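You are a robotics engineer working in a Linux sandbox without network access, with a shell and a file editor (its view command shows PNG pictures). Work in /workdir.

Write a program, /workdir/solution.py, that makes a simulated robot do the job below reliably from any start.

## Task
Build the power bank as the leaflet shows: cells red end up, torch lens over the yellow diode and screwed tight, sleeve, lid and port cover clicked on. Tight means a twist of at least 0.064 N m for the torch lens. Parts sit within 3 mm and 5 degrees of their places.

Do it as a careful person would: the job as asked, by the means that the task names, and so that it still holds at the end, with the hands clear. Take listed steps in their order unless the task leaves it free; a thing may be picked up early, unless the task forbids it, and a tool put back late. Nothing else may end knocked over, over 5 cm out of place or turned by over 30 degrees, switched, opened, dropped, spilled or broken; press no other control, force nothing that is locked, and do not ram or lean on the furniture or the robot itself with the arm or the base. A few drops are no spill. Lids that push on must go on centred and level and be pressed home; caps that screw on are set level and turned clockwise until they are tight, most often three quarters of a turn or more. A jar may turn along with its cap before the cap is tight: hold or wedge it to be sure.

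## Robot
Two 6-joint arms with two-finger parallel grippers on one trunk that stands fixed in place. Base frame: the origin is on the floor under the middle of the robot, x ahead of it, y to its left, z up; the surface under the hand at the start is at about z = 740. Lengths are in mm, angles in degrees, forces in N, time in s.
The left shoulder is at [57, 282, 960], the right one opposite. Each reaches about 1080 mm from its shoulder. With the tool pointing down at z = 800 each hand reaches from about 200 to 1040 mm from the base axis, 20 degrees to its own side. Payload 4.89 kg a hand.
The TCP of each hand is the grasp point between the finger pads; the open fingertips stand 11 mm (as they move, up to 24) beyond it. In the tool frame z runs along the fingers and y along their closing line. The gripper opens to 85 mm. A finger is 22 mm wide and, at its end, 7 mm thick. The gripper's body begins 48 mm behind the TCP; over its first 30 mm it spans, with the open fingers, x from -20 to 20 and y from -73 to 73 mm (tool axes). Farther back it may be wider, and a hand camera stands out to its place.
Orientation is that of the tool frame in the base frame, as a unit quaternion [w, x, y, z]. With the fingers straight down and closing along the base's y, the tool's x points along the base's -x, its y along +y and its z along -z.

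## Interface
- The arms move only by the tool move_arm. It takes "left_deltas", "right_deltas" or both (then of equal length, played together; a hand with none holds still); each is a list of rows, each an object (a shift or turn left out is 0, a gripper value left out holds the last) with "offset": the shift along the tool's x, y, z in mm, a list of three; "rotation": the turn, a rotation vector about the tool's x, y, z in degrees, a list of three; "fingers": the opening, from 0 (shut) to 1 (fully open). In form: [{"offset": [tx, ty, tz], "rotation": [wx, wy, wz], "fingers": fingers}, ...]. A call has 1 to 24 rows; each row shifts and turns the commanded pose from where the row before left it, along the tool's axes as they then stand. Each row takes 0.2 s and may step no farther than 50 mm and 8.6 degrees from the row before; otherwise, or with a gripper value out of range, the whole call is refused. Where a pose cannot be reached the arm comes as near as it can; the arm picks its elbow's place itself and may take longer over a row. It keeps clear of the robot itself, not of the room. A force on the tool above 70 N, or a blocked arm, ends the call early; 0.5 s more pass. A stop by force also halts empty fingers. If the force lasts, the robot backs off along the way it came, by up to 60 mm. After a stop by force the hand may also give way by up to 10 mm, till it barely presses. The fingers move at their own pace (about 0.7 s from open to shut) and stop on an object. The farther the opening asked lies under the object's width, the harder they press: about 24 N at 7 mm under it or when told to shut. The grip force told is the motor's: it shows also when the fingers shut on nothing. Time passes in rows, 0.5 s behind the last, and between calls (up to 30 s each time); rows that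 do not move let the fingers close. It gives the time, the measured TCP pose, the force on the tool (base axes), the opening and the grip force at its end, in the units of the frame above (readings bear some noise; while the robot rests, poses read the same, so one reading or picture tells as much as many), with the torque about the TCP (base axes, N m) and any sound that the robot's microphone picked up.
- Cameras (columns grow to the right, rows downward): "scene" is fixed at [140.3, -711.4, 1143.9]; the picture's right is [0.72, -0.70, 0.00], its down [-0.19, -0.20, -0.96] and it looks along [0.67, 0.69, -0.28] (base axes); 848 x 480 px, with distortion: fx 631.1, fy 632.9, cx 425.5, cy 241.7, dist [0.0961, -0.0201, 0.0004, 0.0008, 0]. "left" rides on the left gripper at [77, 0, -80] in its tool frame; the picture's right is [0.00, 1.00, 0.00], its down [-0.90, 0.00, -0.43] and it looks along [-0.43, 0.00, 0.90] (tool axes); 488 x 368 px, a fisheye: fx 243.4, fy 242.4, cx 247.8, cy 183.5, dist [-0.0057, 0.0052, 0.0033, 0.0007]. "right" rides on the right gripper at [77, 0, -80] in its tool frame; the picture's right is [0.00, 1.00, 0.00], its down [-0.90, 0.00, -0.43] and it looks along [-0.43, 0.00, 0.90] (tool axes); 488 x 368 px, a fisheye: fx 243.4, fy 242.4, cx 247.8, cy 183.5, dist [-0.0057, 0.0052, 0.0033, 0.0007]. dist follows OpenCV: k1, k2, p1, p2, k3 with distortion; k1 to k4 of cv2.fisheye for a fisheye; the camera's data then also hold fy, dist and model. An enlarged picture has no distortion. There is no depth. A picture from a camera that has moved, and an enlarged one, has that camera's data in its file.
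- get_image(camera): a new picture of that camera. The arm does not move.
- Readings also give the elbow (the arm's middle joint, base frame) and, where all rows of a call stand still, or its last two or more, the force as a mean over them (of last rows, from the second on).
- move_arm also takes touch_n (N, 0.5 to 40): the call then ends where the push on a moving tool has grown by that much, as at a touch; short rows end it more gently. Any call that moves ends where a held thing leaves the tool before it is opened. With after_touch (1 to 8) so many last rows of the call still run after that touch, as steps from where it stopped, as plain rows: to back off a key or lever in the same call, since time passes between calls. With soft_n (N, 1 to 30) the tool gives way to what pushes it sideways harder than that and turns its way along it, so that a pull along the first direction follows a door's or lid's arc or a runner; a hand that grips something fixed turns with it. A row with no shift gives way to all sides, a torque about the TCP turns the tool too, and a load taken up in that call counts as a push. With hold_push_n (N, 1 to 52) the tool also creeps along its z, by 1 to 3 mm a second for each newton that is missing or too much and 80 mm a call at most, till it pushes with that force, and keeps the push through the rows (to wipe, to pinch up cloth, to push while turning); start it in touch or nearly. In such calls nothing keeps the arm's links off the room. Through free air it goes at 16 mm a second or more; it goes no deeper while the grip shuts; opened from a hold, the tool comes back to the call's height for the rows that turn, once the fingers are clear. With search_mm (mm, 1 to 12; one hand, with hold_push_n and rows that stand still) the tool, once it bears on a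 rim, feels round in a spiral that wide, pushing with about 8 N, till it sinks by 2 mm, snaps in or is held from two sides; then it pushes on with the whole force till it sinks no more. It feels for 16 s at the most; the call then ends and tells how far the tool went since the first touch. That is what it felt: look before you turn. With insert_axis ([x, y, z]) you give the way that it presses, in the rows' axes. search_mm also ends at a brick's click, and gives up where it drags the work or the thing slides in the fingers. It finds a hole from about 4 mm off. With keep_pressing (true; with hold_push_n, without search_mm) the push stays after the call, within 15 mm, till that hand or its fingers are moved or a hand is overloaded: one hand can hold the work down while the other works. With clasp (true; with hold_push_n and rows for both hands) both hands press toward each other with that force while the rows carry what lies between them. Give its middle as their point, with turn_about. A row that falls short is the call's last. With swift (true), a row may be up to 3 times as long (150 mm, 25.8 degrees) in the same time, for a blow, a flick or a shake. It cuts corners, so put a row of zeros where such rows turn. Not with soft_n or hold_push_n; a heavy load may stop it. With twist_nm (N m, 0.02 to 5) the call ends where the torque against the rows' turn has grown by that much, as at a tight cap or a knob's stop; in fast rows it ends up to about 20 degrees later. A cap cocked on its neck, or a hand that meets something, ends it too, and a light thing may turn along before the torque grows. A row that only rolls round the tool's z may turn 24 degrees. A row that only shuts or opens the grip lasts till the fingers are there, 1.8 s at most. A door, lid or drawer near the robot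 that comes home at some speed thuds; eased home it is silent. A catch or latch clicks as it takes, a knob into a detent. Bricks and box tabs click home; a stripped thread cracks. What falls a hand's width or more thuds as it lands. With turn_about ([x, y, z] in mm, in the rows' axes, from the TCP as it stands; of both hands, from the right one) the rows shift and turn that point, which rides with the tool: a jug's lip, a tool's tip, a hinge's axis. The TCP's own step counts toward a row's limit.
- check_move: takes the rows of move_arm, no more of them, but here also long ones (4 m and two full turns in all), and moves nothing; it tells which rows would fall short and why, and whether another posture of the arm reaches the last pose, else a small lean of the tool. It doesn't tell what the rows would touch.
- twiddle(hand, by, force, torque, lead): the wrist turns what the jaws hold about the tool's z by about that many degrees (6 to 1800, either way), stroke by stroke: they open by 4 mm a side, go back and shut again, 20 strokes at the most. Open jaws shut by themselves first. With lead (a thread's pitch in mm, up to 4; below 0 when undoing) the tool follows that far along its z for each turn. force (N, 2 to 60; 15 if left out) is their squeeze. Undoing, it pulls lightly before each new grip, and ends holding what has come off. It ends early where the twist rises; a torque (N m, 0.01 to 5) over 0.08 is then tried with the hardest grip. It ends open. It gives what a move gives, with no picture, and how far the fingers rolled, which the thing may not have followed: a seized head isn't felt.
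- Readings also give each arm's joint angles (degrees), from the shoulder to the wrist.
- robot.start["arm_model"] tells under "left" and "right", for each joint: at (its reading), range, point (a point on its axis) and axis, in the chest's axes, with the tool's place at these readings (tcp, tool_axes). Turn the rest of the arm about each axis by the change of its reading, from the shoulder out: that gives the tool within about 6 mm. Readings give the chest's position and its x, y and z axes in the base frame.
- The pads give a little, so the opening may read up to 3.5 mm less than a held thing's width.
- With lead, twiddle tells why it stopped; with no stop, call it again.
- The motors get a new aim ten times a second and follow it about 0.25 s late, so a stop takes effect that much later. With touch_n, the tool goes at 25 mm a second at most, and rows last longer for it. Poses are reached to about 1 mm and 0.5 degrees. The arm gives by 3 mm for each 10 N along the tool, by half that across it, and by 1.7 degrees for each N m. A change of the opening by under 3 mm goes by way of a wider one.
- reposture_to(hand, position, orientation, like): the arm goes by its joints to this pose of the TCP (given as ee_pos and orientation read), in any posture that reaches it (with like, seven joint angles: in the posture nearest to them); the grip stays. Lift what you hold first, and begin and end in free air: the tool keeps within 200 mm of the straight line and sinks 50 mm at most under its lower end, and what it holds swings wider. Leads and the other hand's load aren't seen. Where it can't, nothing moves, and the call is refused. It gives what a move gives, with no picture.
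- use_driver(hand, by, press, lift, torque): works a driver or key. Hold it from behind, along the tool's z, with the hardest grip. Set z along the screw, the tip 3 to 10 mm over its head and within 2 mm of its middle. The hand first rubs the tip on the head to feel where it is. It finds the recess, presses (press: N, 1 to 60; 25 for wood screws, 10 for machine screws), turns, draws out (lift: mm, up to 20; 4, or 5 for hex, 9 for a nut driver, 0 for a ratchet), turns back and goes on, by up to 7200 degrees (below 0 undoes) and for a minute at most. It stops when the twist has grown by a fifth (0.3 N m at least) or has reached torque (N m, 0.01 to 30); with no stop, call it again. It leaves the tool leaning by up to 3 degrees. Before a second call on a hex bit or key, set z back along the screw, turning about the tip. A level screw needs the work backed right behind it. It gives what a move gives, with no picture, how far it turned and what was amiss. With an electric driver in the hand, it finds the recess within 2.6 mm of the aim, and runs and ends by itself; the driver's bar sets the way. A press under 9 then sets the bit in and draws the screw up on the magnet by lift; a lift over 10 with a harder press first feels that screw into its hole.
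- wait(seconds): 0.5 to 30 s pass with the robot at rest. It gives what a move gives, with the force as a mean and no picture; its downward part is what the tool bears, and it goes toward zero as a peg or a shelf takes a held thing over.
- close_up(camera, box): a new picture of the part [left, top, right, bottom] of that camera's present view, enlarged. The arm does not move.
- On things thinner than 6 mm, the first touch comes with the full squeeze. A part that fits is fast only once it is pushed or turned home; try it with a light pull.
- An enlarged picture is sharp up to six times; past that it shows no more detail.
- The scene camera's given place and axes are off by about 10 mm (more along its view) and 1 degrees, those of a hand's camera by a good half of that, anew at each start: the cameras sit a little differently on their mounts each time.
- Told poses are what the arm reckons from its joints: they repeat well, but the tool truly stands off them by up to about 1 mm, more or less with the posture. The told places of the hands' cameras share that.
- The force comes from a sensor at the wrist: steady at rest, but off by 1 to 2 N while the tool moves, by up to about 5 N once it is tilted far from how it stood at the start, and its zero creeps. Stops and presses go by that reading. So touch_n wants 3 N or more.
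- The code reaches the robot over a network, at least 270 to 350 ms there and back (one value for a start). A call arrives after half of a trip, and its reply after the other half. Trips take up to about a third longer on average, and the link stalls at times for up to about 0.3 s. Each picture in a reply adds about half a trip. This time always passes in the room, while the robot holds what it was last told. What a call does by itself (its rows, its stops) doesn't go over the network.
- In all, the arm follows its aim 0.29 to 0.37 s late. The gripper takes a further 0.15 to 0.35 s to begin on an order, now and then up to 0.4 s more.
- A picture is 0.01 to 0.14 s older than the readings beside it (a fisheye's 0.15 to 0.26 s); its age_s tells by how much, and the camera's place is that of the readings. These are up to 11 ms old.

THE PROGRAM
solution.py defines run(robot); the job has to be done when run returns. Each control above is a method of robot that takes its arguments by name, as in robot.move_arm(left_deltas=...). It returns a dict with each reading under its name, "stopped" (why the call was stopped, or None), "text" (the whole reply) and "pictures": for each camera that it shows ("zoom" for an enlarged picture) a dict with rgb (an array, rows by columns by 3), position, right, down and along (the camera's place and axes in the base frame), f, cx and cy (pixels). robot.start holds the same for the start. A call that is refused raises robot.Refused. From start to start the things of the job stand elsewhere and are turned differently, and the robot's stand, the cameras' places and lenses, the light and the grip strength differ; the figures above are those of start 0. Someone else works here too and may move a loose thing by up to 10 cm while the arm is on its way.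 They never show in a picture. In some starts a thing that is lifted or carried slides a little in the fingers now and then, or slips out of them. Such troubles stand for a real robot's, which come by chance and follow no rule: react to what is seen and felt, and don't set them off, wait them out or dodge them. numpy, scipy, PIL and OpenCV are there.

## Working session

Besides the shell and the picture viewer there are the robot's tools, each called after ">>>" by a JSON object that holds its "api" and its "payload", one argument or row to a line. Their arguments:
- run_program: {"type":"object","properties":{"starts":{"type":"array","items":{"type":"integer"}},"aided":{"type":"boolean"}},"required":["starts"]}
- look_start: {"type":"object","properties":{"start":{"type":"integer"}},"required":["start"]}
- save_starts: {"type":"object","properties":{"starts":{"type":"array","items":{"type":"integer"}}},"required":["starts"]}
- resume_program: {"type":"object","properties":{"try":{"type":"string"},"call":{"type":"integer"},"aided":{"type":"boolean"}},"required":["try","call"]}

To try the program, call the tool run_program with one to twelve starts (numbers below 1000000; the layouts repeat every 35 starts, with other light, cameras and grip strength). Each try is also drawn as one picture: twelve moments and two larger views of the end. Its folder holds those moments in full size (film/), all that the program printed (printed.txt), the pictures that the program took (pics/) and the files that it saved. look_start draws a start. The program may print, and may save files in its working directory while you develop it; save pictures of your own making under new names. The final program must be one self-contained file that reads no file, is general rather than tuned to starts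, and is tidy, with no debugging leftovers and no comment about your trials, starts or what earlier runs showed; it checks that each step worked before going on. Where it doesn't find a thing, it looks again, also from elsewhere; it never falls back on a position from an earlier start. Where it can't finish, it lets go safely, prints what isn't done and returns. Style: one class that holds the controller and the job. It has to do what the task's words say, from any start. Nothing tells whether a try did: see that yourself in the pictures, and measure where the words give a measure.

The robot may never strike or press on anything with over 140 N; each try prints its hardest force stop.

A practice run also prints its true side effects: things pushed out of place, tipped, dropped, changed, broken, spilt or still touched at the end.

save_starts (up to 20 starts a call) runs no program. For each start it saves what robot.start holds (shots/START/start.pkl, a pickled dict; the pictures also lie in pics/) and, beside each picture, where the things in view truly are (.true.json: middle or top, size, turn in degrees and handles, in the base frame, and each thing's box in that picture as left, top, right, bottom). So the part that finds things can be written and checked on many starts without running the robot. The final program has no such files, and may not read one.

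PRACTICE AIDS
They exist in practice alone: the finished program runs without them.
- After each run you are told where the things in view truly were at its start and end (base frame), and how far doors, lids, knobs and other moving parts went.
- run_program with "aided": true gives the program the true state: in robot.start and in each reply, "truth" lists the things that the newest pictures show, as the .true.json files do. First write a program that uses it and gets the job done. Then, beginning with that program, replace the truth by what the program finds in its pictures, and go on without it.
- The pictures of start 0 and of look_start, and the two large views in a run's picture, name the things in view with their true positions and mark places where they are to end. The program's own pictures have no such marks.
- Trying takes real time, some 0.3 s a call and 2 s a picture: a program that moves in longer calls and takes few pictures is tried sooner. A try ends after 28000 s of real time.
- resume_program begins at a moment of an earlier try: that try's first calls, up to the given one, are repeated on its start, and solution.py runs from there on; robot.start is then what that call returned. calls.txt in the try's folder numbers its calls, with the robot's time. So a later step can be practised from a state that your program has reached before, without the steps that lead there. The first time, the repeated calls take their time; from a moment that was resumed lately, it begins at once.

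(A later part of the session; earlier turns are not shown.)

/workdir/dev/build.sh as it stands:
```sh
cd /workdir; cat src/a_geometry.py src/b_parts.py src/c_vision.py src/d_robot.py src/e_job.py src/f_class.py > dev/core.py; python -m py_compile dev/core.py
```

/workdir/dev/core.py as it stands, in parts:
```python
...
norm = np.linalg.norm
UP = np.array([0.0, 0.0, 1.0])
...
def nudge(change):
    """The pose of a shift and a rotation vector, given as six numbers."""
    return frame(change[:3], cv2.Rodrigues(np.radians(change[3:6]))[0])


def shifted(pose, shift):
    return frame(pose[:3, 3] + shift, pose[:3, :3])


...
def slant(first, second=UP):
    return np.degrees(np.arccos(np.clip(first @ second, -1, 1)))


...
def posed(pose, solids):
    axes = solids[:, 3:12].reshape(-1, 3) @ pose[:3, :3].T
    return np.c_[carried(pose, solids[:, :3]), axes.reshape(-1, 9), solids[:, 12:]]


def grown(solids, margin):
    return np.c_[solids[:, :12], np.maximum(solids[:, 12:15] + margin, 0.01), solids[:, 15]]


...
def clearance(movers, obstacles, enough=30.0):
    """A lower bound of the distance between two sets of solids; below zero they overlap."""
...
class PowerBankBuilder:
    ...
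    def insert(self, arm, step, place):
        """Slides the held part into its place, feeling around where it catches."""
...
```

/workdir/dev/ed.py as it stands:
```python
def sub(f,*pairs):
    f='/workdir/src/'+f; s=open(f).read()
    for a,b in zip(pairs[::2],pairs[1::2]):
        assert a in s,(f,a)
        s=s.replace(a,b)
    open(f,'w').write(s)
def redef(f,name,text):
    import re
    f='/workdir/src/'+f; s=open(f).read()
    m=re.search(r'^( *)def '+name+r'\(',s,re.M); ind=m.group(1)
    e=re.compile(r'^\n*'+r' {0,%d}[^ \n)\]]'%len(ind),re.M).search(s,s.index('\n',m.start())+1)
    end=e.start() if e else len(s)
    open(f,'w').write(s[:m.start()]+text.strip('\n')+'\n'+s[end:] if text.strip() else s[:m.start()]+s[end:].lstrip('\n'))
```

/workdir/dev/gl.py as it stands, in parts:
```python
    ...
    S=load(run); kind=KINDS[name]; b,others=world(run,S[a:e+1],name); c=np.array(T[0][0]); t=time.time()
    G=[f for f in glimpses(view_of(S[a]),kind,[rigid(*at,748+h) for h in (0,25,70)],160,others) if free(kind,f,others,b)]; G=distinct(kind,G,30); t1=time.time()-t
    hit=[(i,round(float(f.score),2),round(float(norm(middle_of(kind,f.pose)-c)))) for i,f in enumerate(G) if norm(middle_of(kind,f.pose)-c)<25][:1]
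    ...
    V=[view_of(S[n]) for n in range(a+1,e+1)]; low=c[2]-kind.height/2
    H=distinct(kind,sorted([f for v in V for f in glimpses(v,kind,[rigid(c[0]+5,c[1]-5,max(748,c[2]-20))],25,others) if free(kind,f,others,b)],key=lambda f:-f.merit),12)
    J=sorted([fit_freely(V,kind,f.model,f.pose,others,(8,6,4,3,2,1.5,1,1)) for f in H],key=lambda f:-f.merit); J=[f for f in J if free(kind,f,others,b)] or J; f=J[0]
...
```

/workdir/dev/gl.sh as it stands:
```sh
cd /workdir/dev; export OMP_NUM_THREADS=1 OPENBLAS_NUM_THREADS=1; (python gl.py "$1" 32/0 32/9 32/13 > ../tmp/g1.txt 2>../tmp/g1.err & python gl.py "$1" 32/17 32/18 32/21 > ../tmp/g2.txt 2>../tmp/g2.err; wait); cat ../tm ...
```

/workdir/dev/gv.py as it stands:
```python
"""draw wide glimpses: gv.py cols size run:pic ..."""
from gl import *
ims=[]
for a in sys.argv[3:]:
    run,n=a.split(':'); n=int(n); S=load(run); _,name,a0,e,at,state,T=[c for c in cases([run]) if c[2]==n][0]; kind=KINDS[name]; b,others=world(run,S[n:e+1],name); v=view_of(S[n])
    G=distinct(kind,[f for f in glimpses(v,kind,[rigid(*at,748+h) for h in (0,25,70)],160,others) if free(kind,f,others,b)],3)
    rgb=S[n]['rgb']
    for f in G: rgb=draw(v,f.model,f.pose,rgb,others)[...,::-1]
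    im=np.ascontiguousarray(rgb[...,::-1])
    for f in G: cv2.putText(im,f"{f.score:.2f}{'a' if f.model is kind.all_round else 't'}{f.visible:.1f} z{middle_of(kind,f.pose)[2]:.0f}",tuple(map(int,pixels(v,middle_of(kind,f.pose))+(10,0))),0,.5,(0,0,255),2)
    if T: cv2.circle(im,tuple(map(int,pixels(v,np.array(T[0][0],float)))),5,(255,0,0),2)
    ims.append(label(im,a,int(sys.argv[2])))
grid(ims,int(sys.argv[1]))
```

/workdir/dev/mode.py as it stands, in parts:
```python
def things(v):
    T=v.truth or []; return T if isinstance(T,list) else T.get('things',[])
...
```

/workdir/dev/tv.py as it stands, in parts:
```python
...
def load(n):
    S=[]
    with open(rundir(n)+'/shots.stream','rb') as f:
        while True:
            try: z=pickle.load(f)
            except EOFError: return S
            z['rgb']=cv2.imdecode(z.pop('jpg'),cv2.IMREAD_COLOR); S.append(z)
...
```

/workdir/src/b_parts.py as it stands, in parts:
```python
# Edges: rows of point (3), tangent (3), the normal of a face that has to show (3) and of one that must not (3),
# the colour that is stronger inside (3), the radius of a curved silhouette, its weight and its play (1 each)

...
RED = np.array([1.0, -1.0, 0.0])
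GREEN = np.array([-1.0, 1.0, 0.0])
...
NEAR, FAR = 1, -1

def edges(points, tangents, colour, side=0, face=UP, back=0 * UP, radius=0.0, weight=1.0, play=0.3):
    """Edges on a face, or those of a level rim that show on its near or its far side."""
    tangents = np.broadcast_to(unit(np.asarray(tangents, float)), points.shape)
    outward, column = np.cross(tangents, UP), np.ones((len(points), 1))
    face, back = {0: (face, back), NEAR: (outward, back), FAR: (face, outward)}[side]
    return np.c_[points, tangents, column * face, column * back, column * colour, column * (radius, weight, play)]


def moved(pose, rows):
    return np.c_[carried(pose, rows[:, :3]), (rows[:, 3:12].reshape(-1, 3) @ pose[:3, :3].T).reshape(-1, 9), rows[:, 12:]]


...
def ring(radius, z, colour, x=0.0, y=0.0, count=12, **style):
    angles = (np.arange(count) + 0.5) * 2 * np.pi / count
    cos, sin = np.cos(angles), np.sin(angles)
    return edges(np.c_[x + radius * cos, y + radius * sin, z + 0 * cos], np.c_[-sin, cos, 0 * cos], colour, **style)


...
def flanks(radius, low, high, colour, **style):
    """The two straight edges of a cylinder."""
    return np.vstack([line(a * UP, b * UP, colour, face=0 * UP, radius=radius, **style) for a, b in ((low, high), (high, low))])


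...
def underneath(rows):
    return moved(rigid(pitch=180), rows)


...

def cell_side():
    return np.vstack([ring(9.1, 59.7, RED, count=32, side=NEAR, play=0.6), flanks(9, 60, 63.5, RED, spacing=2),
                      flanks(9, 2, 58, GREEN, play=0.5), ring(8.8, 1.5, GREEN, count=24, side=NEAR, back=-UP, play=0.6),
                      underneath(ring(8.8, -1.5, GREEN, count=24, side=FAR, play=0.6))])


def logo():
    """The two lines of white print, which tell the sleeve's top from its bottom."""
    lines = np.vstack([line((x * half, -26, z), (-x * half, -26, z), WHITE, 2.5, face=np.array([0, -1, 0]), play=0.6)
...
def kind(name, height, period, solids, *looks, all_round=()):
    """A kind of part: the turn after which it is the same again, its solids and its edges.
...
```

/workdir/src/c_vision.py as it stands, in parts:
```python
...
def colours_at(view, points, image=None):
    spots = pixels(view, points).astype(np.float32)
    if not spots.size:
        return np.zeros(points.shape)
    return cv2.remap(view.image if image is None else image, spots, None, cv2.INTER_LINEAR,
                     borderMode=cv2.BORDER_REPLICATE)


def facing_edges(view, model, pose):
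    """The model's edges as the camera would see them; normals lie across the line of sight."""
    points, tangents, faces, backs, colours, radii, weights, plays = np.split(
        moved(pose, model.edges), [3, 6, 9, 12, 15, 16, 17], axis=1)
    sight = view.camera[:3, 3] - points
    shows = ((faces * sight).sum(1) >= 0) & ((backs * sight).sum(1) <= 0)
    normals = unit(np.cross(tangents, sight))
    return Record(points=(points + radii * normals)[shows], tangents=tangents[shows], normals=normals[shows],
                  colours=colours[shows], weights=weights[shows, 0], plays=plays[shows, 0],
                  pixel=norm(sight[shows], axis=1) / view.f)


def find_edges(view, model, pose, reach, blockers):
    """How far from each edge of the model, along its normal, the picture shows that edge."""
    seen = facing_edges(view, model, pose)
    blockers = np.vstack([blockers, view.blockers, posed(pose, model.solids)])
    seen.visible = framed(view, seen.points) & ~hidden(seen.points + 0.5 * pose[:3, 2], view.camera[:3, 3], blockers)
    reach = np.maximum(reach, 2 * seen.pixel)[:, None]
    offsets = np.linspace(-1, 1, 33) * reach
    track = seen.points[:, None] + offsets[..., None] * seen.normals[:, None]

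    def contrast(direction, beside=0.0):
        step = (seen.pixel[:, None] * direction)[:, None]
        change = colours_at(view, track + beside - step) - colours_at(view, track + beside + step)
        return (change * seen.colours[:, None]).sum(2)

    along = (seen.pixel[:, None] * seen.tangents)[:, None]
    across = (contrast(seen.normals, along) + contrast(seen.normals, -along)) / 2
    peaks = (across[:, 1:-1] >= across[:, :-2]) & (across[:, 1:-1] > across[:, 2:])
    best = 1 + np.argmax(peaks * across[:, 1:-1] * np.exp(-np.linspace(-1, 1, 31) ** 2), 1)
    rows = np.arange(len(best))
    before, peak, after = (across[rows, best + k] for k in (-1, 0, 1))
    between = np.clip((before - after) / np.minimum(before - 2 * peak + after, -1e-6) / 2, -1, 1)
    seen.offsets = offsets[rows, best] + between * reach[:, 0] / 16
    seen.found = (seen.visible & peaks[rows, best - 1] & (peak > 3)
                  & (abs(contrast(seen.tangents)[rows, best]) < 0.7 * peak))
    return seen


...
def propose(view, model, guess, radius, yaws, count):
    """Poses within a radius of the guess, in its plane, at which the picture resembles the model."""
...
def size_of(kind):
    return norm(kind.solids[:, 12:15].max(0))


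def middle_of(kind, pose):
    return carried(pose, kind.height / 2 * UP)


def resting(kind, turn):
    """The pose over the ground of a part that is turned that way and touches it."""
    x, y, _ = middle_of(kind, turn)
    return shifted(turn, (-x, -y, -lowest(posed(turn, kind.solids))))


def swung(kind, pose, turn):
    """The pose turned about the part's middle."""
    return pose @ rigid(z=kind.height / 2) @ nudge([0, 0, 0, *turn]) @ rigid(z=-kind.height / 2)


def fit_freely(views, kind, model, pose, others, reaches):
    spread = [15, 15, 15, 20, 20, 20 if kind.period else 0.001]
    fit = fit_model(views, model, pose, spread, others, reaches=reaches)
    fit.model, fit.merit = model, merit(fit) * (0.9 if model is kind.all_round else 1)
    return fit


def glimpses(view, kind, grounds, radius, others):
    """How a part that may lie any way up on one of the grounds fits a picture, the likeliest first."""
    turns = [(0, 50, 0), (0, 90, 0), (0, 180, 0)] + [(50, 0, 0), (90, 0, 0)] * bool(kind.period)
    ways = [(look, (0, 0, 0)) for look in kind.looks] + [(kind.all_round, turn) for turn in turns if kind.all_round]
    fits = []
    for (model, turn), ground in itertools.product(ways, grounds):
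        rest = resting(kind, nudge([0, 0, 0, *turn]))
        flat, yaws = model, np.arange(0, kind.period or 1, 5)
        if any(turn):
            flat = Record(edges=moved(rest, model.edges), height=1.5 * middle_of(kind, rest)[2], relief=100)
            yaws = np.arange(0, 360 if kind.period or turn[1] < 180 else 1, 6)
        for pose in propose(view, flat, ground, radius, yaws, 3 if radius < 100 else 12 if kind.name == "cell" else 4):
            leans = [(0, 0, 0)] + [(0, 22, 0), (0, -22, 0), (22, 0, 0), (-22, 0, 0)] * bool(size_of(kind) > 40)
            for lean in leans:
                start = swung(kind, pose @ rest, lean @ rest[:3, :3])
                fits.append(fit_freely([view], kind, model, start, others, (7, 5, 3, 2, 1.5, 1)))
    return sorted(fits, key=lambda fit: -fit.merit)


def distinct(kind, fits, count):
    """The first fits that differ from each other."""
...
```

View /workdir/tmp/a.png

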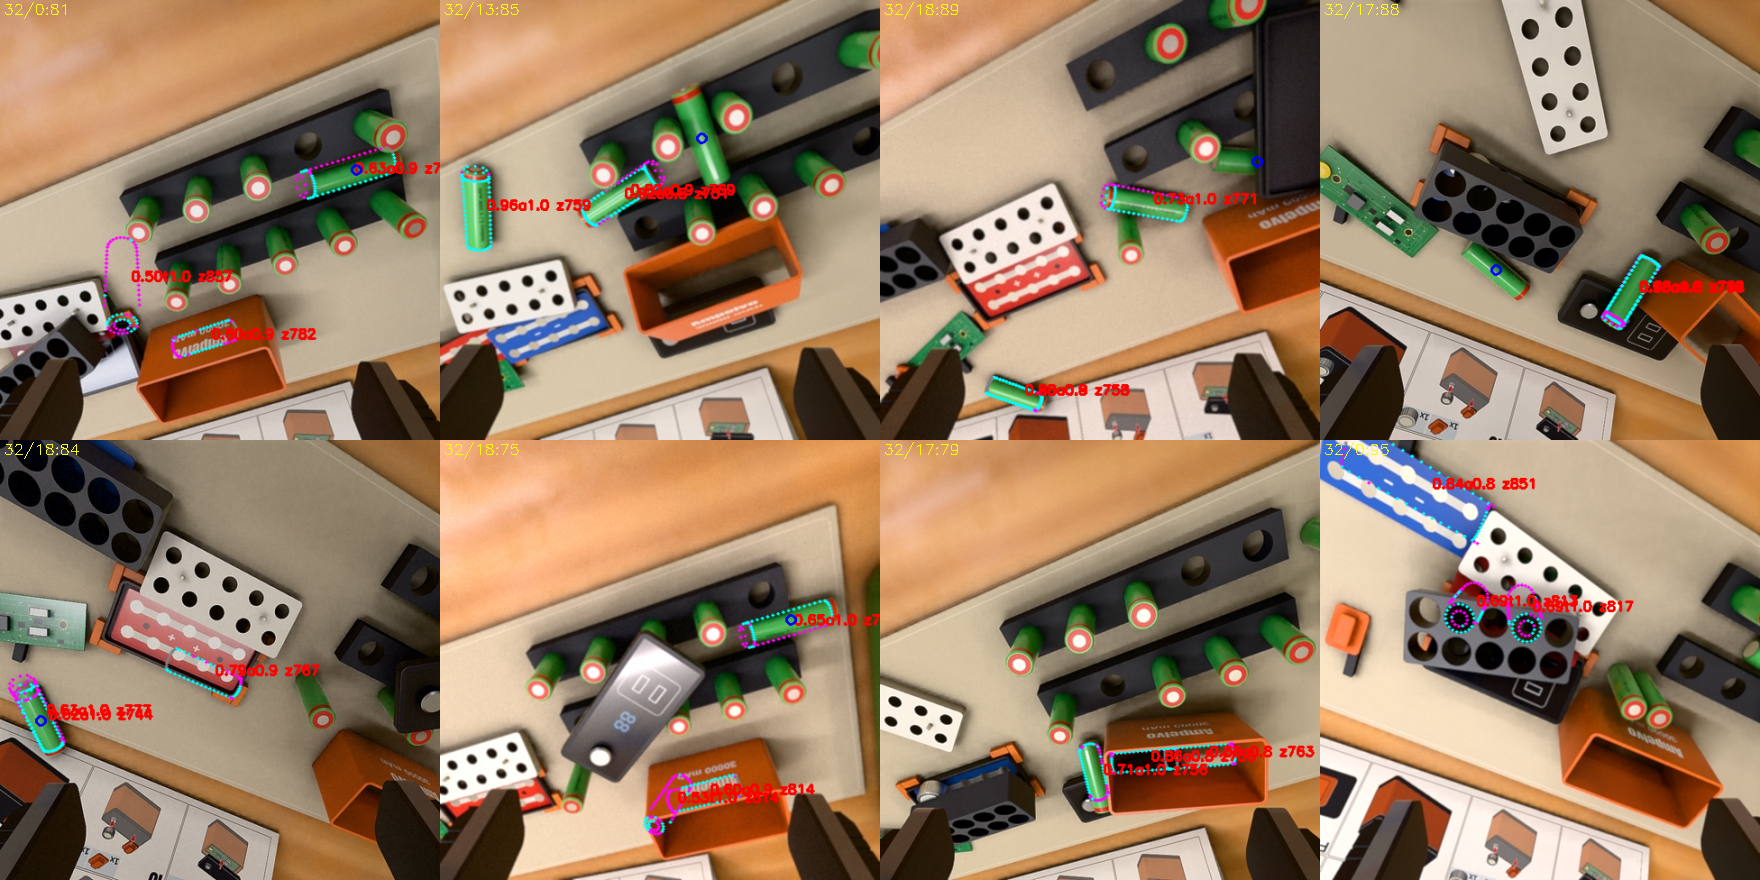

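```bash
cd /workdir; cat > tmp/e1.py <<'EOF'
import sys; sys.path.insert(0,'dev')
from ed import *
sub('b_parts.py','the radius of a curved silhouette, its weight and its play (1 each)','the radius of a curved silhouette, its weight, its play and the least\n# purity of that colour (1 each)',
 'weight=1.0, play=0.3):\n    """Edges on','weight=1.0, play=0.3, purity=-1.0):\n    """Edges on',
 '    return np.c_[points, tangents, column * face, column * back, column * colour, column * (radius, weight, play)]','    return np.c_[points, tangents, column * face, column * back, column * (*colour, radius, weight, play, purity)]')
redef('b_parts.py','cell_side','''
def cell_side():
    green = dict(play=0.6, purity=0.05)
    return np.vstack([ring(9.1, 59.7, RED, count=32, side=NEAR, play=0.6, purity=0.25),
                      flanks(9, 60, 63.5, RED, spacing=2, purity=0.25), flanks(9, 2, 58, GREEN, **green),
                      ring(8.8, 1.5, GREEN, count=24, side=NEAR, back=-UP, **green),
                      underneath(ring(8.8, -1.5, GREEN, count=24, side=FAR, **green))])
''')
sub('c_vision.py','radii, weights, plays = np.split(\n        moved(pose, model.edges), [3, 6, 9, 12, 15, 16, 17], axis=1)','radii, weights, plays, purities = np.split(\n        moved(pose, model.edges), [3, 6, 9, 12, 15, 16, 17, 18], axis=1)',
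 'plays=plays[shows, 0],\n','plays=plays[shows, 0], purities=purities[shows, 0],\n',
 '''    seen.found = (seen.visible & peaks[rows, best - 1] & (peak > 3)
''','''    inside = colours_at(view, (track[rows, best] - 2 * seen.pixel[:, None] * seen.normals)[:, None])[:, 0] + 1
    pure = (inside * seen.colours).sum(1) >= seen.purities * (inside * abs(seen.colours)).sum(1) - 0.01
    seen.found = (seen.visible & pure & peaks[rows, best - 1] & (peak > 3)
''')
redef('c_vision.py','glimpses','''
def glimpses(view, kind, grounds, radius, others):
    """How a part that may lie any way up on one of the grounds fits a picture."""
    turns = [(0, 50, 0), (0, 90, 0), (0, 180, 0)] + ([(50, 0, 0), (90, 0, 0)] if kind.period else [])
    ways = [(look, (0, 0, 0)) for look in kind.looks] + [(kind.all_round, turn) for turn in turns if kind.all_round]
    leans = [(0, 0, 0)] + ([(0, 22, 0), (0, -22, 0), (22, 0, 0), (-22, 0, 0)] if size_of(kind) > 40 else [])
    core, fits = grown(kind.solids, -min(kind.height / 4, 4)), []
    for (model, turn), ground in itertools.product(ways, grounds):
        rest = resting(kind, nudge([0, 0, 0, *turn]))
        flat, yaws, swings = model, np.arange(0, kind.period or 1, 5), leans
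        if any(turn):
            flat = Record(edges=moved(rest, model.edges), height=1.5 * middle_of(kind, rest)[2], relief=100)
            yaws, swings = np.arange(0, 360, 6), leans + [(0, 0, 180)]
        proposed = [pose @ rest for pose in propose(view, flat, ground, radius, yaws, 30)]
        free = [pose for pose in proposed if clearance(posed(shifted(pose, 8 * UP), core), others) > -3]
        fits += [fit_freely([view], kind, model, swung(kind, pose, swing @ rest[:3, :3]), others, (7, 5, 3, 2, 1.5, 1))
                 for pose in free[:4 if size_of(kind) > 40 else 10] for swing in swings]
    return fits
''')
redef('c_vision.py','distinct','''
def likeliest(kind, fits, count, others):
    """The best fits that differ from each other and do not lie inside other things."""
    chosen = []
    for fit in sorted(fits, key=lambda fit: -fit.merit):
        new = all(norm(middle_of(kind, fit.pose) - middle_of(kind, other.pose)) > 6
                  or slant(fit.pose[:3, 2], other.pose[:3, 2]) > 15 for other in chosen)
        if len(chosen) < count and new and clearance(posed(fit.pose, kind.solids), others) > -7:
            chosen.append(fit)
    return chosen
''')
s=open('dev/gl.py').read()
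s=s.replace("G=distinct(kind,G,30)","G=likeliest(kind,G,30,others)").replace("H=distinct(kind,sorted(","H=likeliest(kind,sorted(").replace("-f.merit),12)","-f.merit),12,others)")
open('dev/gl.py','w').write(s)
s=open('dev/gv.py').read().replace('distinct(','likeliest(').replace("others,b)],3)","others,b)],3,others)"); open('dev/gv.py','w').write(s)
EOF
python tmp/e1.py; sh dev/build.sh; sh dev/gl.sh "cell"; cd dev; python - <<'EOF'
from tv import *
for run,rng in (('32/0',range(81,99)),('32/13',range(75,94)),('29/5',range(47,300,25)),('29/4',range(48,200,18))):
    S=load(run); print(run,[(n,[tuple(map(int,t['centre'][:2])) for t in S[n]['truth'] if 'battery' in t['name'] and t['tilt']>10]) for n in rng if n<len(S)][::2])
EOF
```

```text
32/0 81 cell tilt 90 | wide 8s [(0, 0.91, 3)] [0.47, 0.47] | joint 0.87 vis 0.92 all err [ 0.4 -2.   0.6] tilt 90 wrong [0.55] 2s
32/0 90 cell tilt 90 | wide 7s [(0, 0.84, 5)] [0.44, 0.44] | joint 0.50 vis 0.92 all err [ 4.8 -2.4 -0.7] tilt 91 wrong [0.49] 2s
32/0 95 cell tilt 90 | wide 7s off [0.69, 0.69] | joint 0.77 vis 0.70 all err [-3.8 -0.5  2.2] tilt 92 wrong [0.57] 2s
32/13 75 cell tilt 90 | wide 7s [(0, 0.93, 4)] [0.58, 0.47] | joint 0.94 vis 0.95 all err [-1.  -1.   0.8] tilt 90 wrong [0.59] 2s
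32/13 80 cell tilt 90 | wide 7s [(0, 0.95, 3)] [0.63, 0.62] | joint 0.95 vis 1.00 all err [-0.1 -0.3  1.4] tilt 90 wrong [0.59] 2s
32/13 85 cell tilt 90 | wide 7s [(5, 0.61, 5)] [0.65, 0.64] | joint 0.92 vis 0.92 all err [0.2 0.2 1.4] tilt 90 wrong [0.25] 2s
32/13 90 cell tilt 90 | wide 7s [(1, 0.91, 8)] [0.59, 0.58] | joint 0.92 vis 1.00 all err [-0.6 -0.9  0.2] tilt 90 wrong [0.57] 3s
32/17 74 cell tilt 66 | wide 8s [(0, 0.9, 3)] [0.74, 0.47] | joint 0.76 vis 1.00 all err [-2.7 -0.2  0.2] tilt 66 wrong [0.38] 3s
32/17 79 cell tilt 90 | wide 7s off [0.53, 0.53] | joint 0.88 vis 0.90 all err [-1.2  0.5  0.9] tilt 90 wrong [0.63] 2s
32/17 88 cell tilt 90 | wide 7s [(6, 0.55, 5)] [0.47, 0.44] | joint 0.73 vis 0.90 all err [-0.1 -0.6  0.6] tilt 89 wrong [0.43] 2s
32/18 75 cell tilt 90 | wide 7s [(0, 0.8, 0)] [0.53, 0.5] | joint 0.92 vis 0.84 all err [-0.3 -0.3  1. ] tilt 90 wrong [0.65] 2s
32/18 84 cell tilt 90 | wide 7s [(0, 0.79, 1)] [0.38, 0.38] | joint 0.84 vis 0.85 all err [-0.2 -0.4  0.6] tilt 90 wrong [0.61] 2s
32/18 89 cell tilt 90 | wide 7s MISS [0.47, 0.47] | joint 0.27 vis 0.94 all err [-1.9 -0.2  3.6] tilt 82 wrong [0.26] 3s
32/21 77 cell tilt 90 | wide 7s off [0.62, 0.41] | joint 0.83 vis 0.90 all err [-0.6  1.   1. ] tilt 90 wrong [0.6] 2s
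32/9 75 cell tilt 64 | wide 7s [(0, 0.72, 6)] [0.62, 0.41] | joint 0.74 vis 1.00 all err [ 0.8  0.9 -1.5] tilt 64 wrong [0.44] 3s
32/9 84 cell tilt 105 | wide 7s [(1, 0.77, 17)] [0.72, 0.56] | joint 0.84 vis 0.87 all err [-0.5  0.4  1.1] tilt 104 wrong [0.63] 2s
32/0 [(81, [(778, 243)]), (83, [(778, 243)]), (85, [(778, 243)]), (87, [(778, 243)]), (89, [(778, 243)]), (91, [(778, 243), (776, 157)]), (93, [(778, 243), (775, 157)]), (95, [(778, 243), (777, 157)]), (97, [(778, 243), (774, 157)])]
32/13 [(75, [(783, 28)]), (77, [(783, 28)]), (79, [(783, 28)]), (81, [(743, -31), (776, 74)]), (83, [(743, -31), (776, 74)]), (85, [(756, 150), (743, -31), (776, 74)]), (87, [(756, 150), (743, -31), (776, 74)]), (89, [(756, 150), (743, -31), (776, 74)]), (91, [(756, 150), (885, 41), (743, -31), (776, 74)]), (93, [(756, 150), (885, 41), (743, -31), (776, 74)])]
29/5 [(47, [(774, 188)]), (97, [(778, 188)]), (147, [(774, 188)]), (197, [(772, 188)]), (247, [(779, 144), (772, 188)]), (297, [(779, 144), (771, 188)])]
29/4 [(48, [(764, 108)]), (84, [(764, 108)]), (120, [(764, 108)]), (156, [(775, -20), (764, 108)]), (192, [(775, -20), (764, 108)])]
```

```bash
cd /workdir; ls; ls src dev; wc -l src/*; cat dev/mode.py; cat dev/build.sh
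```

```text
dev
ef.py
lib0.py
m1.py
m2.py
m3.py
m4.py
m5.py
m6.py
mont.py
pics
runs
shots
solution.py
src
start0
tmp
truthlist.py
dev:
__pycache__
build.sh
core.py
cv.py
ed.py
fv.py
gl.py
gl.sh
gv.py
lay.py
log.sh
mode.py
mode_stats.py
ph.py
resume.txt
sh.py
sv.py
tv.py
wrap.py
wrapper_solution.py

src:
a_geometry.py
b_parts.py
c_vision.py
d_robot.py
e_job.py
f_class.py
  143 src/a_geometry.py
  172 src/b_parts.py
  203 src/c_vision.py
   79 src/d_robot.py
  108 src/e_job.py
  553 src/f_class.py
 1258 total
def things(v):
    T=v.truth or []; return T if isinstance(T,list) else T.get('things',[])
b.prepare(); b.survey()
names=['sleeve','lid','torch lens','port cover','circuit board','plus plate','minus plate','shallow holder','deep holder']
home={p.kind.name:p.pose for p in b.parts}
seen_cells=[]
for name in names*3+['cell']*4:
    kind=KINDS[name]; loose=[p for p in b.parts if p.kind is kind and not p.fitted]
    if not loose: continue
    part=loose[spy.rng.integers(len(loose))]; step=[s for s in STEPS if s.name==name][0]
    try:
        plan=b.plan(part,same_poses(kind,b.stack@step.offset),True) or b.plan(part,b.free_places(part),False)
        if not plan: b.say('NOPLAN',name); continue
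        arm=plan.arm; b.pick(plan)
        if name!='cell' and norm(part.pose[:3,3]-home[name][:3,3])>25:
            b.travel(arm,shifted(plan.pick,home[name][:3,3]-part.pose[:3,3]))
        spy.sabotage=lambda p:True
        b.travel(arm,plan.place)
    except InterruptedError as e: b.say('TROUBLE',e)
    spy.sabotage=lambda p:False
    if b.last_seen is None: continue
    mid=rigid(*b.last_seen[:2],748); b.last_seen=None; arm=b.nearest_arm(mid[:3,3]); first=spy.pics
    v=b.visit(arm,mid[:3,3],330,165); v.middle=mid
    miss=b.missing; b.missing=lambda n:miss(n) if n==name else 0
    if name!='cell': b.add_sightings([v])
    T=[t for t in things(v) if NAMES.get(name,name) in t['name'] and (name!='cell' or t['tilt']>3 and all(norm(np.subtract(t['centre'],c))>3 for c in seen_cells))]
    if miss(name):
        if T:
            for turn in (0,55,-55): b.visit(arm,np.array(T[0]['centre'],float),220,90,turn,tilt=10,ahead=35)
        else:
            for turn in (50,-50): v=b.visit(arm,mid[:3,3],330,165,turn); v.middle=mid; name!='cell' and b.add_sightings([v])
    del b.missing
    if name=='cell': seen_cells+=[t['centre'] for t in T]
    b.say('RESULT',name,'pics',first,spy.pics-1,'at',mid[:2,3],'lost' if b.missing(name) else 'found',[(t['centre'],t['yaw'],t['tilt']) for t in T])
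cd /workdir; cat src/a_geometry.py src/b_parts.py src/c_vision.py src/d_robot.py src/e_job.py src/f_class.py > dev/core.py; python -m py_compile dev/core.py
```

```bash
cd /workdir; cat src/a_*; cat src/b_*
```

```text
"""Builds the power bank of the leaflet with two arms and their hand cameras.

Lengths are in mm, angles in degrees and forces in N. Poses are 4 x 4 matrices. A part's own
frame lies in the middle of its underside, with x along its long side and z up.
"""
import itertools
import re
from types import SimpleNamespace as Record

import cv2
import numpy as np
from scipy.optimize import least_squares
from scipy.spatial.transform import Rotation

inv = np.linalg.inv
norm = np.linalg.norm

UP = np.array([0.0, 0.0, 1.0])
FINGERS_DOWN = np.diag([-1.0, 1.0, -1.0, 1.0])


# Poses

def frame(position, axes):
    pose = np.eye(4)
    pose[:3, :3], pose[:3, 3] = axes, position
    return pose


def rigid(x=0.0, y=0.0, z=0.0, yaw=0.0, pitch=0.0):
    cy, sy = np.cos(np.radians(yaw)), np.sin(np.radians(yaw))
    cp, sp = np.cos(np.radians(pitch)), np.sin(np.radians(pitch))
    return np.array([[cy * cp, -sy, cy * sp, x], [sy * cp, cy, sy * sp, y],
                     [-sp, 0, cp, z], [0, 0, 0, 1]])


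def nudge(change):
    """The pose of a shift and a rotation vector, given as six numbers."""
    return frame(change[:3], cv2.Rodrigues(np.radians(change[3:6]))[0])


def shifted(pose, shift):
    return frame(pose[:3, 3] + shift, pose[:3, :3])


def carried(pose, points):
    return np.asarray(points) @ pose[:3, :3].T + pose[:3, 3]


def unit(vectors):
    return vectors / (norm(vectors, axis=-1, keepdims=True) + 1e-12)


def turn_between(first, second):
    """The rotation vector from one pose to another, in the first one's axes."""
    return Rotation.from_matrix(first[:3, :3].T @ second[:3, :3]).as_rotvec(degrees=True)


def heading(vector):
    return np.degrees(np.arctan2(vector[1], vector[0]))


def slant(first, second=UP):
    return np.degrees(np.arccos(np.clip(first @ second, -1, 1)))


def wrapped(angle):
    return (angle + 180) % 360 - 180


# Solids: rows of middle (3), axes (9), half sizes (3) and whether it is a cylinder (1)

NOTHING = np.empty((0, 16))


def block(xs, ys, zs, cylinder=False):
    spans = np.array([xs, ys, zs], float)
    return np.r_[spans.mean(1), np.eye(3).ravel(), abs(spans[:, 1] - spans[:, 0]) / 2, cylinder][None]


def slab(length, width, low, high, x=0.0, y=0.0, cylinder=False):
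    return block((x - length / 2, x + length / 2), (y - width / 2, y + width / 2), (low, high), cylinder)


def post(diameter, low, high, x=0.0, y=0.0):
    return slab(diameter, diameter, low, high, x, y, cylinder=True)


def walls(length, width, low, high, thickness):
    return np.vstack([slab(thickness, width, low, high, x=s * (length - thickness) / 2) for s in (-1, 1)]
                     + [slab(length, thickness, low, high, y=s * (width - thickness) / 2) for s in (-1, 1)])


def posed(pose, solids):
    axes = solids[:, 3:12].reshape(-1, 3) @ pose[:3, :3].T
    return np.c_[carried(pose, solids[:, :3]), axes.reshape(-1, 9), solids[:, 12:]]


def grown(solids, margin):
    return np.c_[solids[:, :12], np.maximum(solids[:, 12:15] + margin, 0.01), solids[:, 15]]


def extent(solids, directions):
    """How far each solid reaches from its middle along each of its directions."""
    spans = abs(directions @ solids[:, 3:12].reshape(-1, 3, 3).transpose(0, 2, 1)) * solids[:, None, 12:15]
    across = np.where(solids[:, 15:] > 0, np.hypot(spans[..., 0], spans[..., 1]), spans[..., 0] + spans[..., 1])
    return across + spans[..., 2]


def lowest(solids):
    return (solids[:, 2] - extent(solids, UP[None, None])[:, 0]).min()


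def clearance(movers, obstacles, enough=30.0):
    """A lower bound of the distance between two sets of solids; below zero they overlap."""
    sizes = [extent(solids, np.eye(3)[None]) for solids in (movers, obstacles)]
    rough = abs(movers[:, None, :3] - obstacles[None, :, :3]) - sizes[0][:, None] - sizes[1][None]
    i, j = np.nonzero(rough.max(2) < enough)
    if not len(i):
        return enough
    first, second = movers[i], obstacles[j]
    a, b = first[:, 3:12].reshape(-1, 3, 3), second[:, 3:12].reshape(-1, 3, 3)
    crossed = unit(np.cross(a[:, :, None], b[:, None]).reshape(-1, 9, 3))
    directions = np.concatenate([a, b, crossed], 1)
    apart = abs((directions * (first[:, None, :3] - second[:, None, :3])).sum(2))
    gaps = apart - extent(first, directions) - extent(second, directions)
    return min(enough, np.where(norm(directions, axis=2) > 0.5, gaps, -np.inf).max(1).min())


def hidden(points, eye, solids):
    """Which of the points the solids hide from the eye."""
    around, size = np.vstack([points, eye]), extent(solids, np.eye(3)[None])
    solids = solids[((solids[:, :3] + size > around.min(0)) & (solids[:, :3] - size < around.max(0))).all(1)]
    axes = solids[:, 3:12].reshape(-1, 3, 3)
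    start = np.einsum("sij,sj->si", axes, eye - solids[:, :3]) / solids[:, 12:15]
    ray = ((points - eye) @ axes.reshape(-1, 3).T).reshape(len(points), len(solids), 3) / solids[:, 12:15] + 1e-12
    low, high = (-np.sign(ray) - start) / ray, (np.sign(ray) - start) / ray
    enter, leave = np.maximum(low.max(2), 0), np.minimum(high.min(2), 0.995)
    nearest = -(ray[..., :2] * start[:, :2]).sum(2) / (ray[..., :2] ** 2).sum(2)
    off_axis = norm(start[:, :2] + np.clip(nearest, enter, leave)[..., None] * ray[..., :2], axis=2)
    return ((enter < leave) & ((solids[:, 15] == 0) | (off_axis < 1))).any(1)


# Edges: rows of point (3), tangent (3), the normal of a face that has to show (3) and of one that must not (3),
# the colour that is stronger inside (3), the radius of a curved silhouette, its weight, its play and the least
# purity of that colour (1 each)

BRIGHT = np.array([1, 1, 1]) / 3
RED = np.array([1.0, -1.0, 0.0])
GREEN = np.array([-1.0, 1.0, 0.0])
BLUE = np.array([-1.0, 0.0, 1.0])
WHITE = np.array([0.0, 0.0, 1.0])
WARM = np.array([1.0, 0.0, 0.0])
NEAR, FAR = 1, -1


def edges(points, tangents, colour, side=0, face=UP, back=0 * UP, radius=0.0, weight=1.0, play=0.3, purity=-1.0):
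    """Edges on a face, or those of a level rim that show on its near or its far side."""
    tangents = np.broadcast_to(unit(np.asarray(tangents, float)), points.shape)
    outward, column = np.cross(tangents, UP), np.ones((len(points), 1))
    face, back = {0: (face, back), NEAR: (outward, back), FAR: (face, outward)}[side]
    return np.c_[points, tangents, column * face, column * back, column * (*colour, radius, weight, play, purity)]


def moved(pose, rows):
    return np.c_[carried(pose, rows[:, :3]), (rows[:, 3:12].reshape(-1, 3) @ pose[:3, :3].T).reshape(-1, 9), rows[:, 12:]]


def line(start, end, colour, spacing=4.0, **style):
    way = np.subtract(end, start)
    count = max(2, round(norm(way) / spacing))
    return edges(start + (np.arange(count)[:, None] + 0.5) / count * way, way, colour, **style)


def ring(radius, z, colour, x=0.0, y=0.0, count=12, **style):
    angles = (np.arange(count) + 0.5) * 2 * np.pi / count
    cos, sin = np.cos(angles), np.sin(angles)
    return edges(np.c_[x + radius * cos, y + radius * sin, z + 0 * cos], np.c_[-sin, cos, 0 * cos], colour, **style)


def border(length, width, z, colour, corner=4.0, x=0.0, y=0.0, **style):
    a, b = length / 2, width / 2
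    sides = [((corner - a, -b), (a - corner, -b)), ((a, corner - b), (a, b - corner)),
             ((a - corner, b), (corner - a, b)), ((-a, b - corner), (-a, corner - b))]
    return np.vstack([line((x + p[0], y + p[1], z), (x + q[0], y + q[1], z), colour, **style) for p, q in sides])


def outline(length, width, low, high, colour, **style):
    return np.vstack([border(length, width, high, colour, side=FAR, **style),
                      border(length, width, low, colour, side=NEAR, **style)])


def box_silhouette(size, colour, low=0.0, rounding=0.0, **style):
    """The edges of a box against what is behind it, from whichever side it is seen."""
    rows, half = [], np.divide(size, 2)
    for face, back in itertools.permutations(np.vstack([np.eye(3), -np.eye(3)]), 2):
        way = np.cross(face, back)
        if way.any():
            radius = rounding * abs(way[2])
            middle, span = (face + back) * (half - radius) + (low + half[2]) * UP, way * np.maximum(half - 3, 1)
            rows.append(line(middle - span, middle + span, colour, face=face, back=back, radius=radius, play=0.7, **style))
    return np.vstack(rows)


def flanks(radius, low, high, colour, **style):
    """The two straight edges of a cylinder."""
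    return np.vstack([line(a * UP, b * UP, colour, face=0 * UP, radius=radius, **style) for a, b in ((low, high), (high, low))])


def cylinder_silhouette(radius, height, colour, **style):
    end = np.vstack([ring(radius, height / 2, colour, count=20, side=FAR, play=0.7, **style),
                     ring(radius, -height / 2, colour, count=20, side=NEAR, back=-UP, play=0.7, **style)])
    return np.vstack([moved(rigid(z=height / 2, pitch=pitch), end) for pitch in (0, 180)]
                     + [flanks(radius, 1, height - 1, colour, play=0.5, **style)])


def underneath(rows):
    return moved(rigid(pitch=180), rows)


def printed_frame(length, width, z, **style):
    return np.vstack([border(length + s, width + s, z, s * BRIGHT, play=1.0, weight=0.6, **style) for s in (-1, 1)])


BORES = [(21.4 * i, 10.7 * j) for j in (1, -1) for i in range(-2, 3)]
PEGS = (-32.1, 32.1)
NECK, PORTS = 38.0, -26.2


def plate_edges(colour):
    pads = np.vstack([ring(5.05, 2.2, -colour, x, y) for x, y in BORES])
    return [outline(107, 42.8, 0, 2, colour), pads[abs(pads[:, 3]) > 0.6]]


def jig_edges():
    blocks = outline(129.3, 64.75, 2.4, 6.6, RED, corner=1.5, spacing=2, radius=1)
    return [blocks[(abs(blocks[:, 0]) > 42) & (abs(blocks[:, 1]) > 14)]]


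def cell_top(x=0.0, y=0.0, play=0.3):
    return np.vstack([ring(7.5, 65.5, RED, x, y, 20, play=play), ring(4.1, 66, -RED, x, y, play=play)])


def cell_side():
    green = dict(play=0.6, purity=0.05)
    return np.vstack([ring(9.1, 59.7, RED, count=32, side=NEAR, play=0.6, purity=0.25),
                      flanks(9, 60, 63.5, RED, spacing=2, purity=0.25), flanks(9, 2, 58, GREEN, **green),
                      ring(8.8, 1.5, GREEN, count=24, side=NEAR, back=-UP, **green),
                      underneath(ring(8.8, -1.5, GREEN, count=24, side=FAR, **green))])


def logo():
    """The two lines of white print, which tell the sleeve's top from its bottom."""
    lines = np.vstack([line((x * half, -26, z), (-x * half, -26, z), WHITE, 2.5, face=np.array([0, -1, 0]), play=0.6)
                       for half, z, x in ((26, 27.6, -1), (26, 35.1, 1), (24, 45.4, -1), (24, 56.2, 1))])
    return np.vstack([lines, moved(rigid(yaw=180), lines)])


def make_model(edge_sets, solids, height):
    return Record(edges=np.vstack(edge_sets), solids=grown(solids, -1), height=height, relief=10)


def kind(name, height, period, solids, *looks, all_round=()):
    """A kind of part: the turn after which it is the same again, its solids and its edges.

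    looks are ways in which it shows from above; all_round serves when it has fallen over.
    """
    solids = np.vstack(solids)
    return Record(name=name, height=height, period=period, solids=solids,
                  looks=[make_model(look, solids, height) for look in looks],
                  all_round=make_model(all_round, solids, height) if all_round else None)


def deep_holder(free):
    """The deep holder of which only the free bores look dark."""
    filled = len(BORES) - len(free)
    bores = [ring(9.6, 30, -BRIGHT, x, y, 12 + filled) for x, y in free]
    return kind("deep holder", 30, 180, [slab(110, 46, 0, 30)],
                bores + [border(110, 46, 30, -BRIGHT, side=FAR, weight=0 if filled else 0.5)],
                all_round=bores + [box_silhouette((110, 46, 30), -BRIGHT)])


CONTACT_HOLES = np.vstack([ring(5.2, 11.5, -WHITE, x, y, 8) for x, y in BORES])
KINDS = {kind.name: kind for kind in (
    kind("jig", 7, 180, [slab(130, 66, 0, 5), walls(116, 52, 0, 10, 2)], jig_edges()),
    kind("minus plate", 2, 180, [slab(107, 42.8, 0, 2)], plate_edges(BLUE)),
    deep_holder(BORES),
    kind("cell", 65, 0, [post(18, 0, 65)],
         [cell_top(), ring(9, 1.6, GREEN, count=24, side=NEAR, weight=0), flanks(9.2, 2, 54, GREEN, weight=0)],
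         all_round=[cell_side(), ring(7.5, 65.3, RED, count=8, weight=0.5)]),
    kind("cell pack", 65, 180, [slab(104, 40, 0, 65)], [cell_top(x, y, 1.0) for x, y in BORES]),
    kind("shallow holder", 11.5, 180, [slab(110, 46, 0, 11.5)] + [post(4, 11.5, 19.5, x) for x in PEGS],
         [CONTACT_HOLES, border(110, 46, 11.5, WHITE)],
         all_round=[CONTACT_HOLES, box_silhouette((110, 46, 11.5), WHITE)]
         + [underneath(ring(9.5, 0, -WHITE, x, y)) for x, y in BORES]),
    kind("plus plate", 2, 180, [slab(107, 42.8, 0, 2)], plate_edges(RED)),
    kind("circuit board", 1.6, 360, [slab(98, 36, 0, 1.6), post(11.6, 1.6, 4.5, 42.4)],
         [outline(98.1, 36.2, 1, 1.7, GREEN, corner=2), ring(5.5, 5.4, WARM, 42.4, count=24, side=FAR),
          ring(5.5, 1.6, WARM, 42.4, count=24, side=NEAR)]),
    kind("sleeve", 74, 180, [walls(116, 52, 0, 74, 2)],
         [outline(116.1, 51.7, 0.5, 74.1, RED, corner=6), border(111.2, 46.7, 74, -WARM, corner=5)],
         all_round=[box_silhouette((116, 52, 73.2), RED, 0.4, 6), logo()]),
    kind("lid", 14, 360, [slab(116, 52, 0, 14), post(14, 14, 20, NECK)],
         [border(115.9, 51.5, 13.5, -BRIGHT, corner=6, side=FAR), ring(6.9, 20.1, BRIGHT, NECK, count=20, side=FAR),
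          printed_frame(27.9, 35, 14, x=-25.9)]
         + [printed_frame(12.3, 5.4, 14, x=-25.9, y=y, corner=1.5) for y in (-6.6, 6.6)],
         all_round=[box_silhouette((116, 51.6, 9), -BRIGHT, 4.5, 4), printed_frame(27.9, 35, 14, x=-25.9)]),
    kind("torch lens", 15, 0, [post(25, 0, 14)],
         [ring(9.5, 15.1, 3 * GREEN, count=24), ring(11.8, 14.9, BLUE + BRIGHT / 3, count=24, side=FAR)],
         [ring(11.95, 14.3, WHITE, count=24)],
         all_round=[cylinder_silhouette(12.2, 14.5, BLUE + BRIGHT / 3), underneath(ring(8, 0, -BRIGHT, count=20))]),
    kind("port cover", 4, 180, [slab(34, 26, 0, 4), slab(24, 12, 4, 14)], [outline(33.6, 25.8, 1, 4.2, RED, spacing=2)],
         all_round=[box_silhouette((33.8, 25.8, 4), RED, spacing=2), box_silhouette((24, 12, 10), RED, 4, spacing=2, weight=0.3)]),
)}
```

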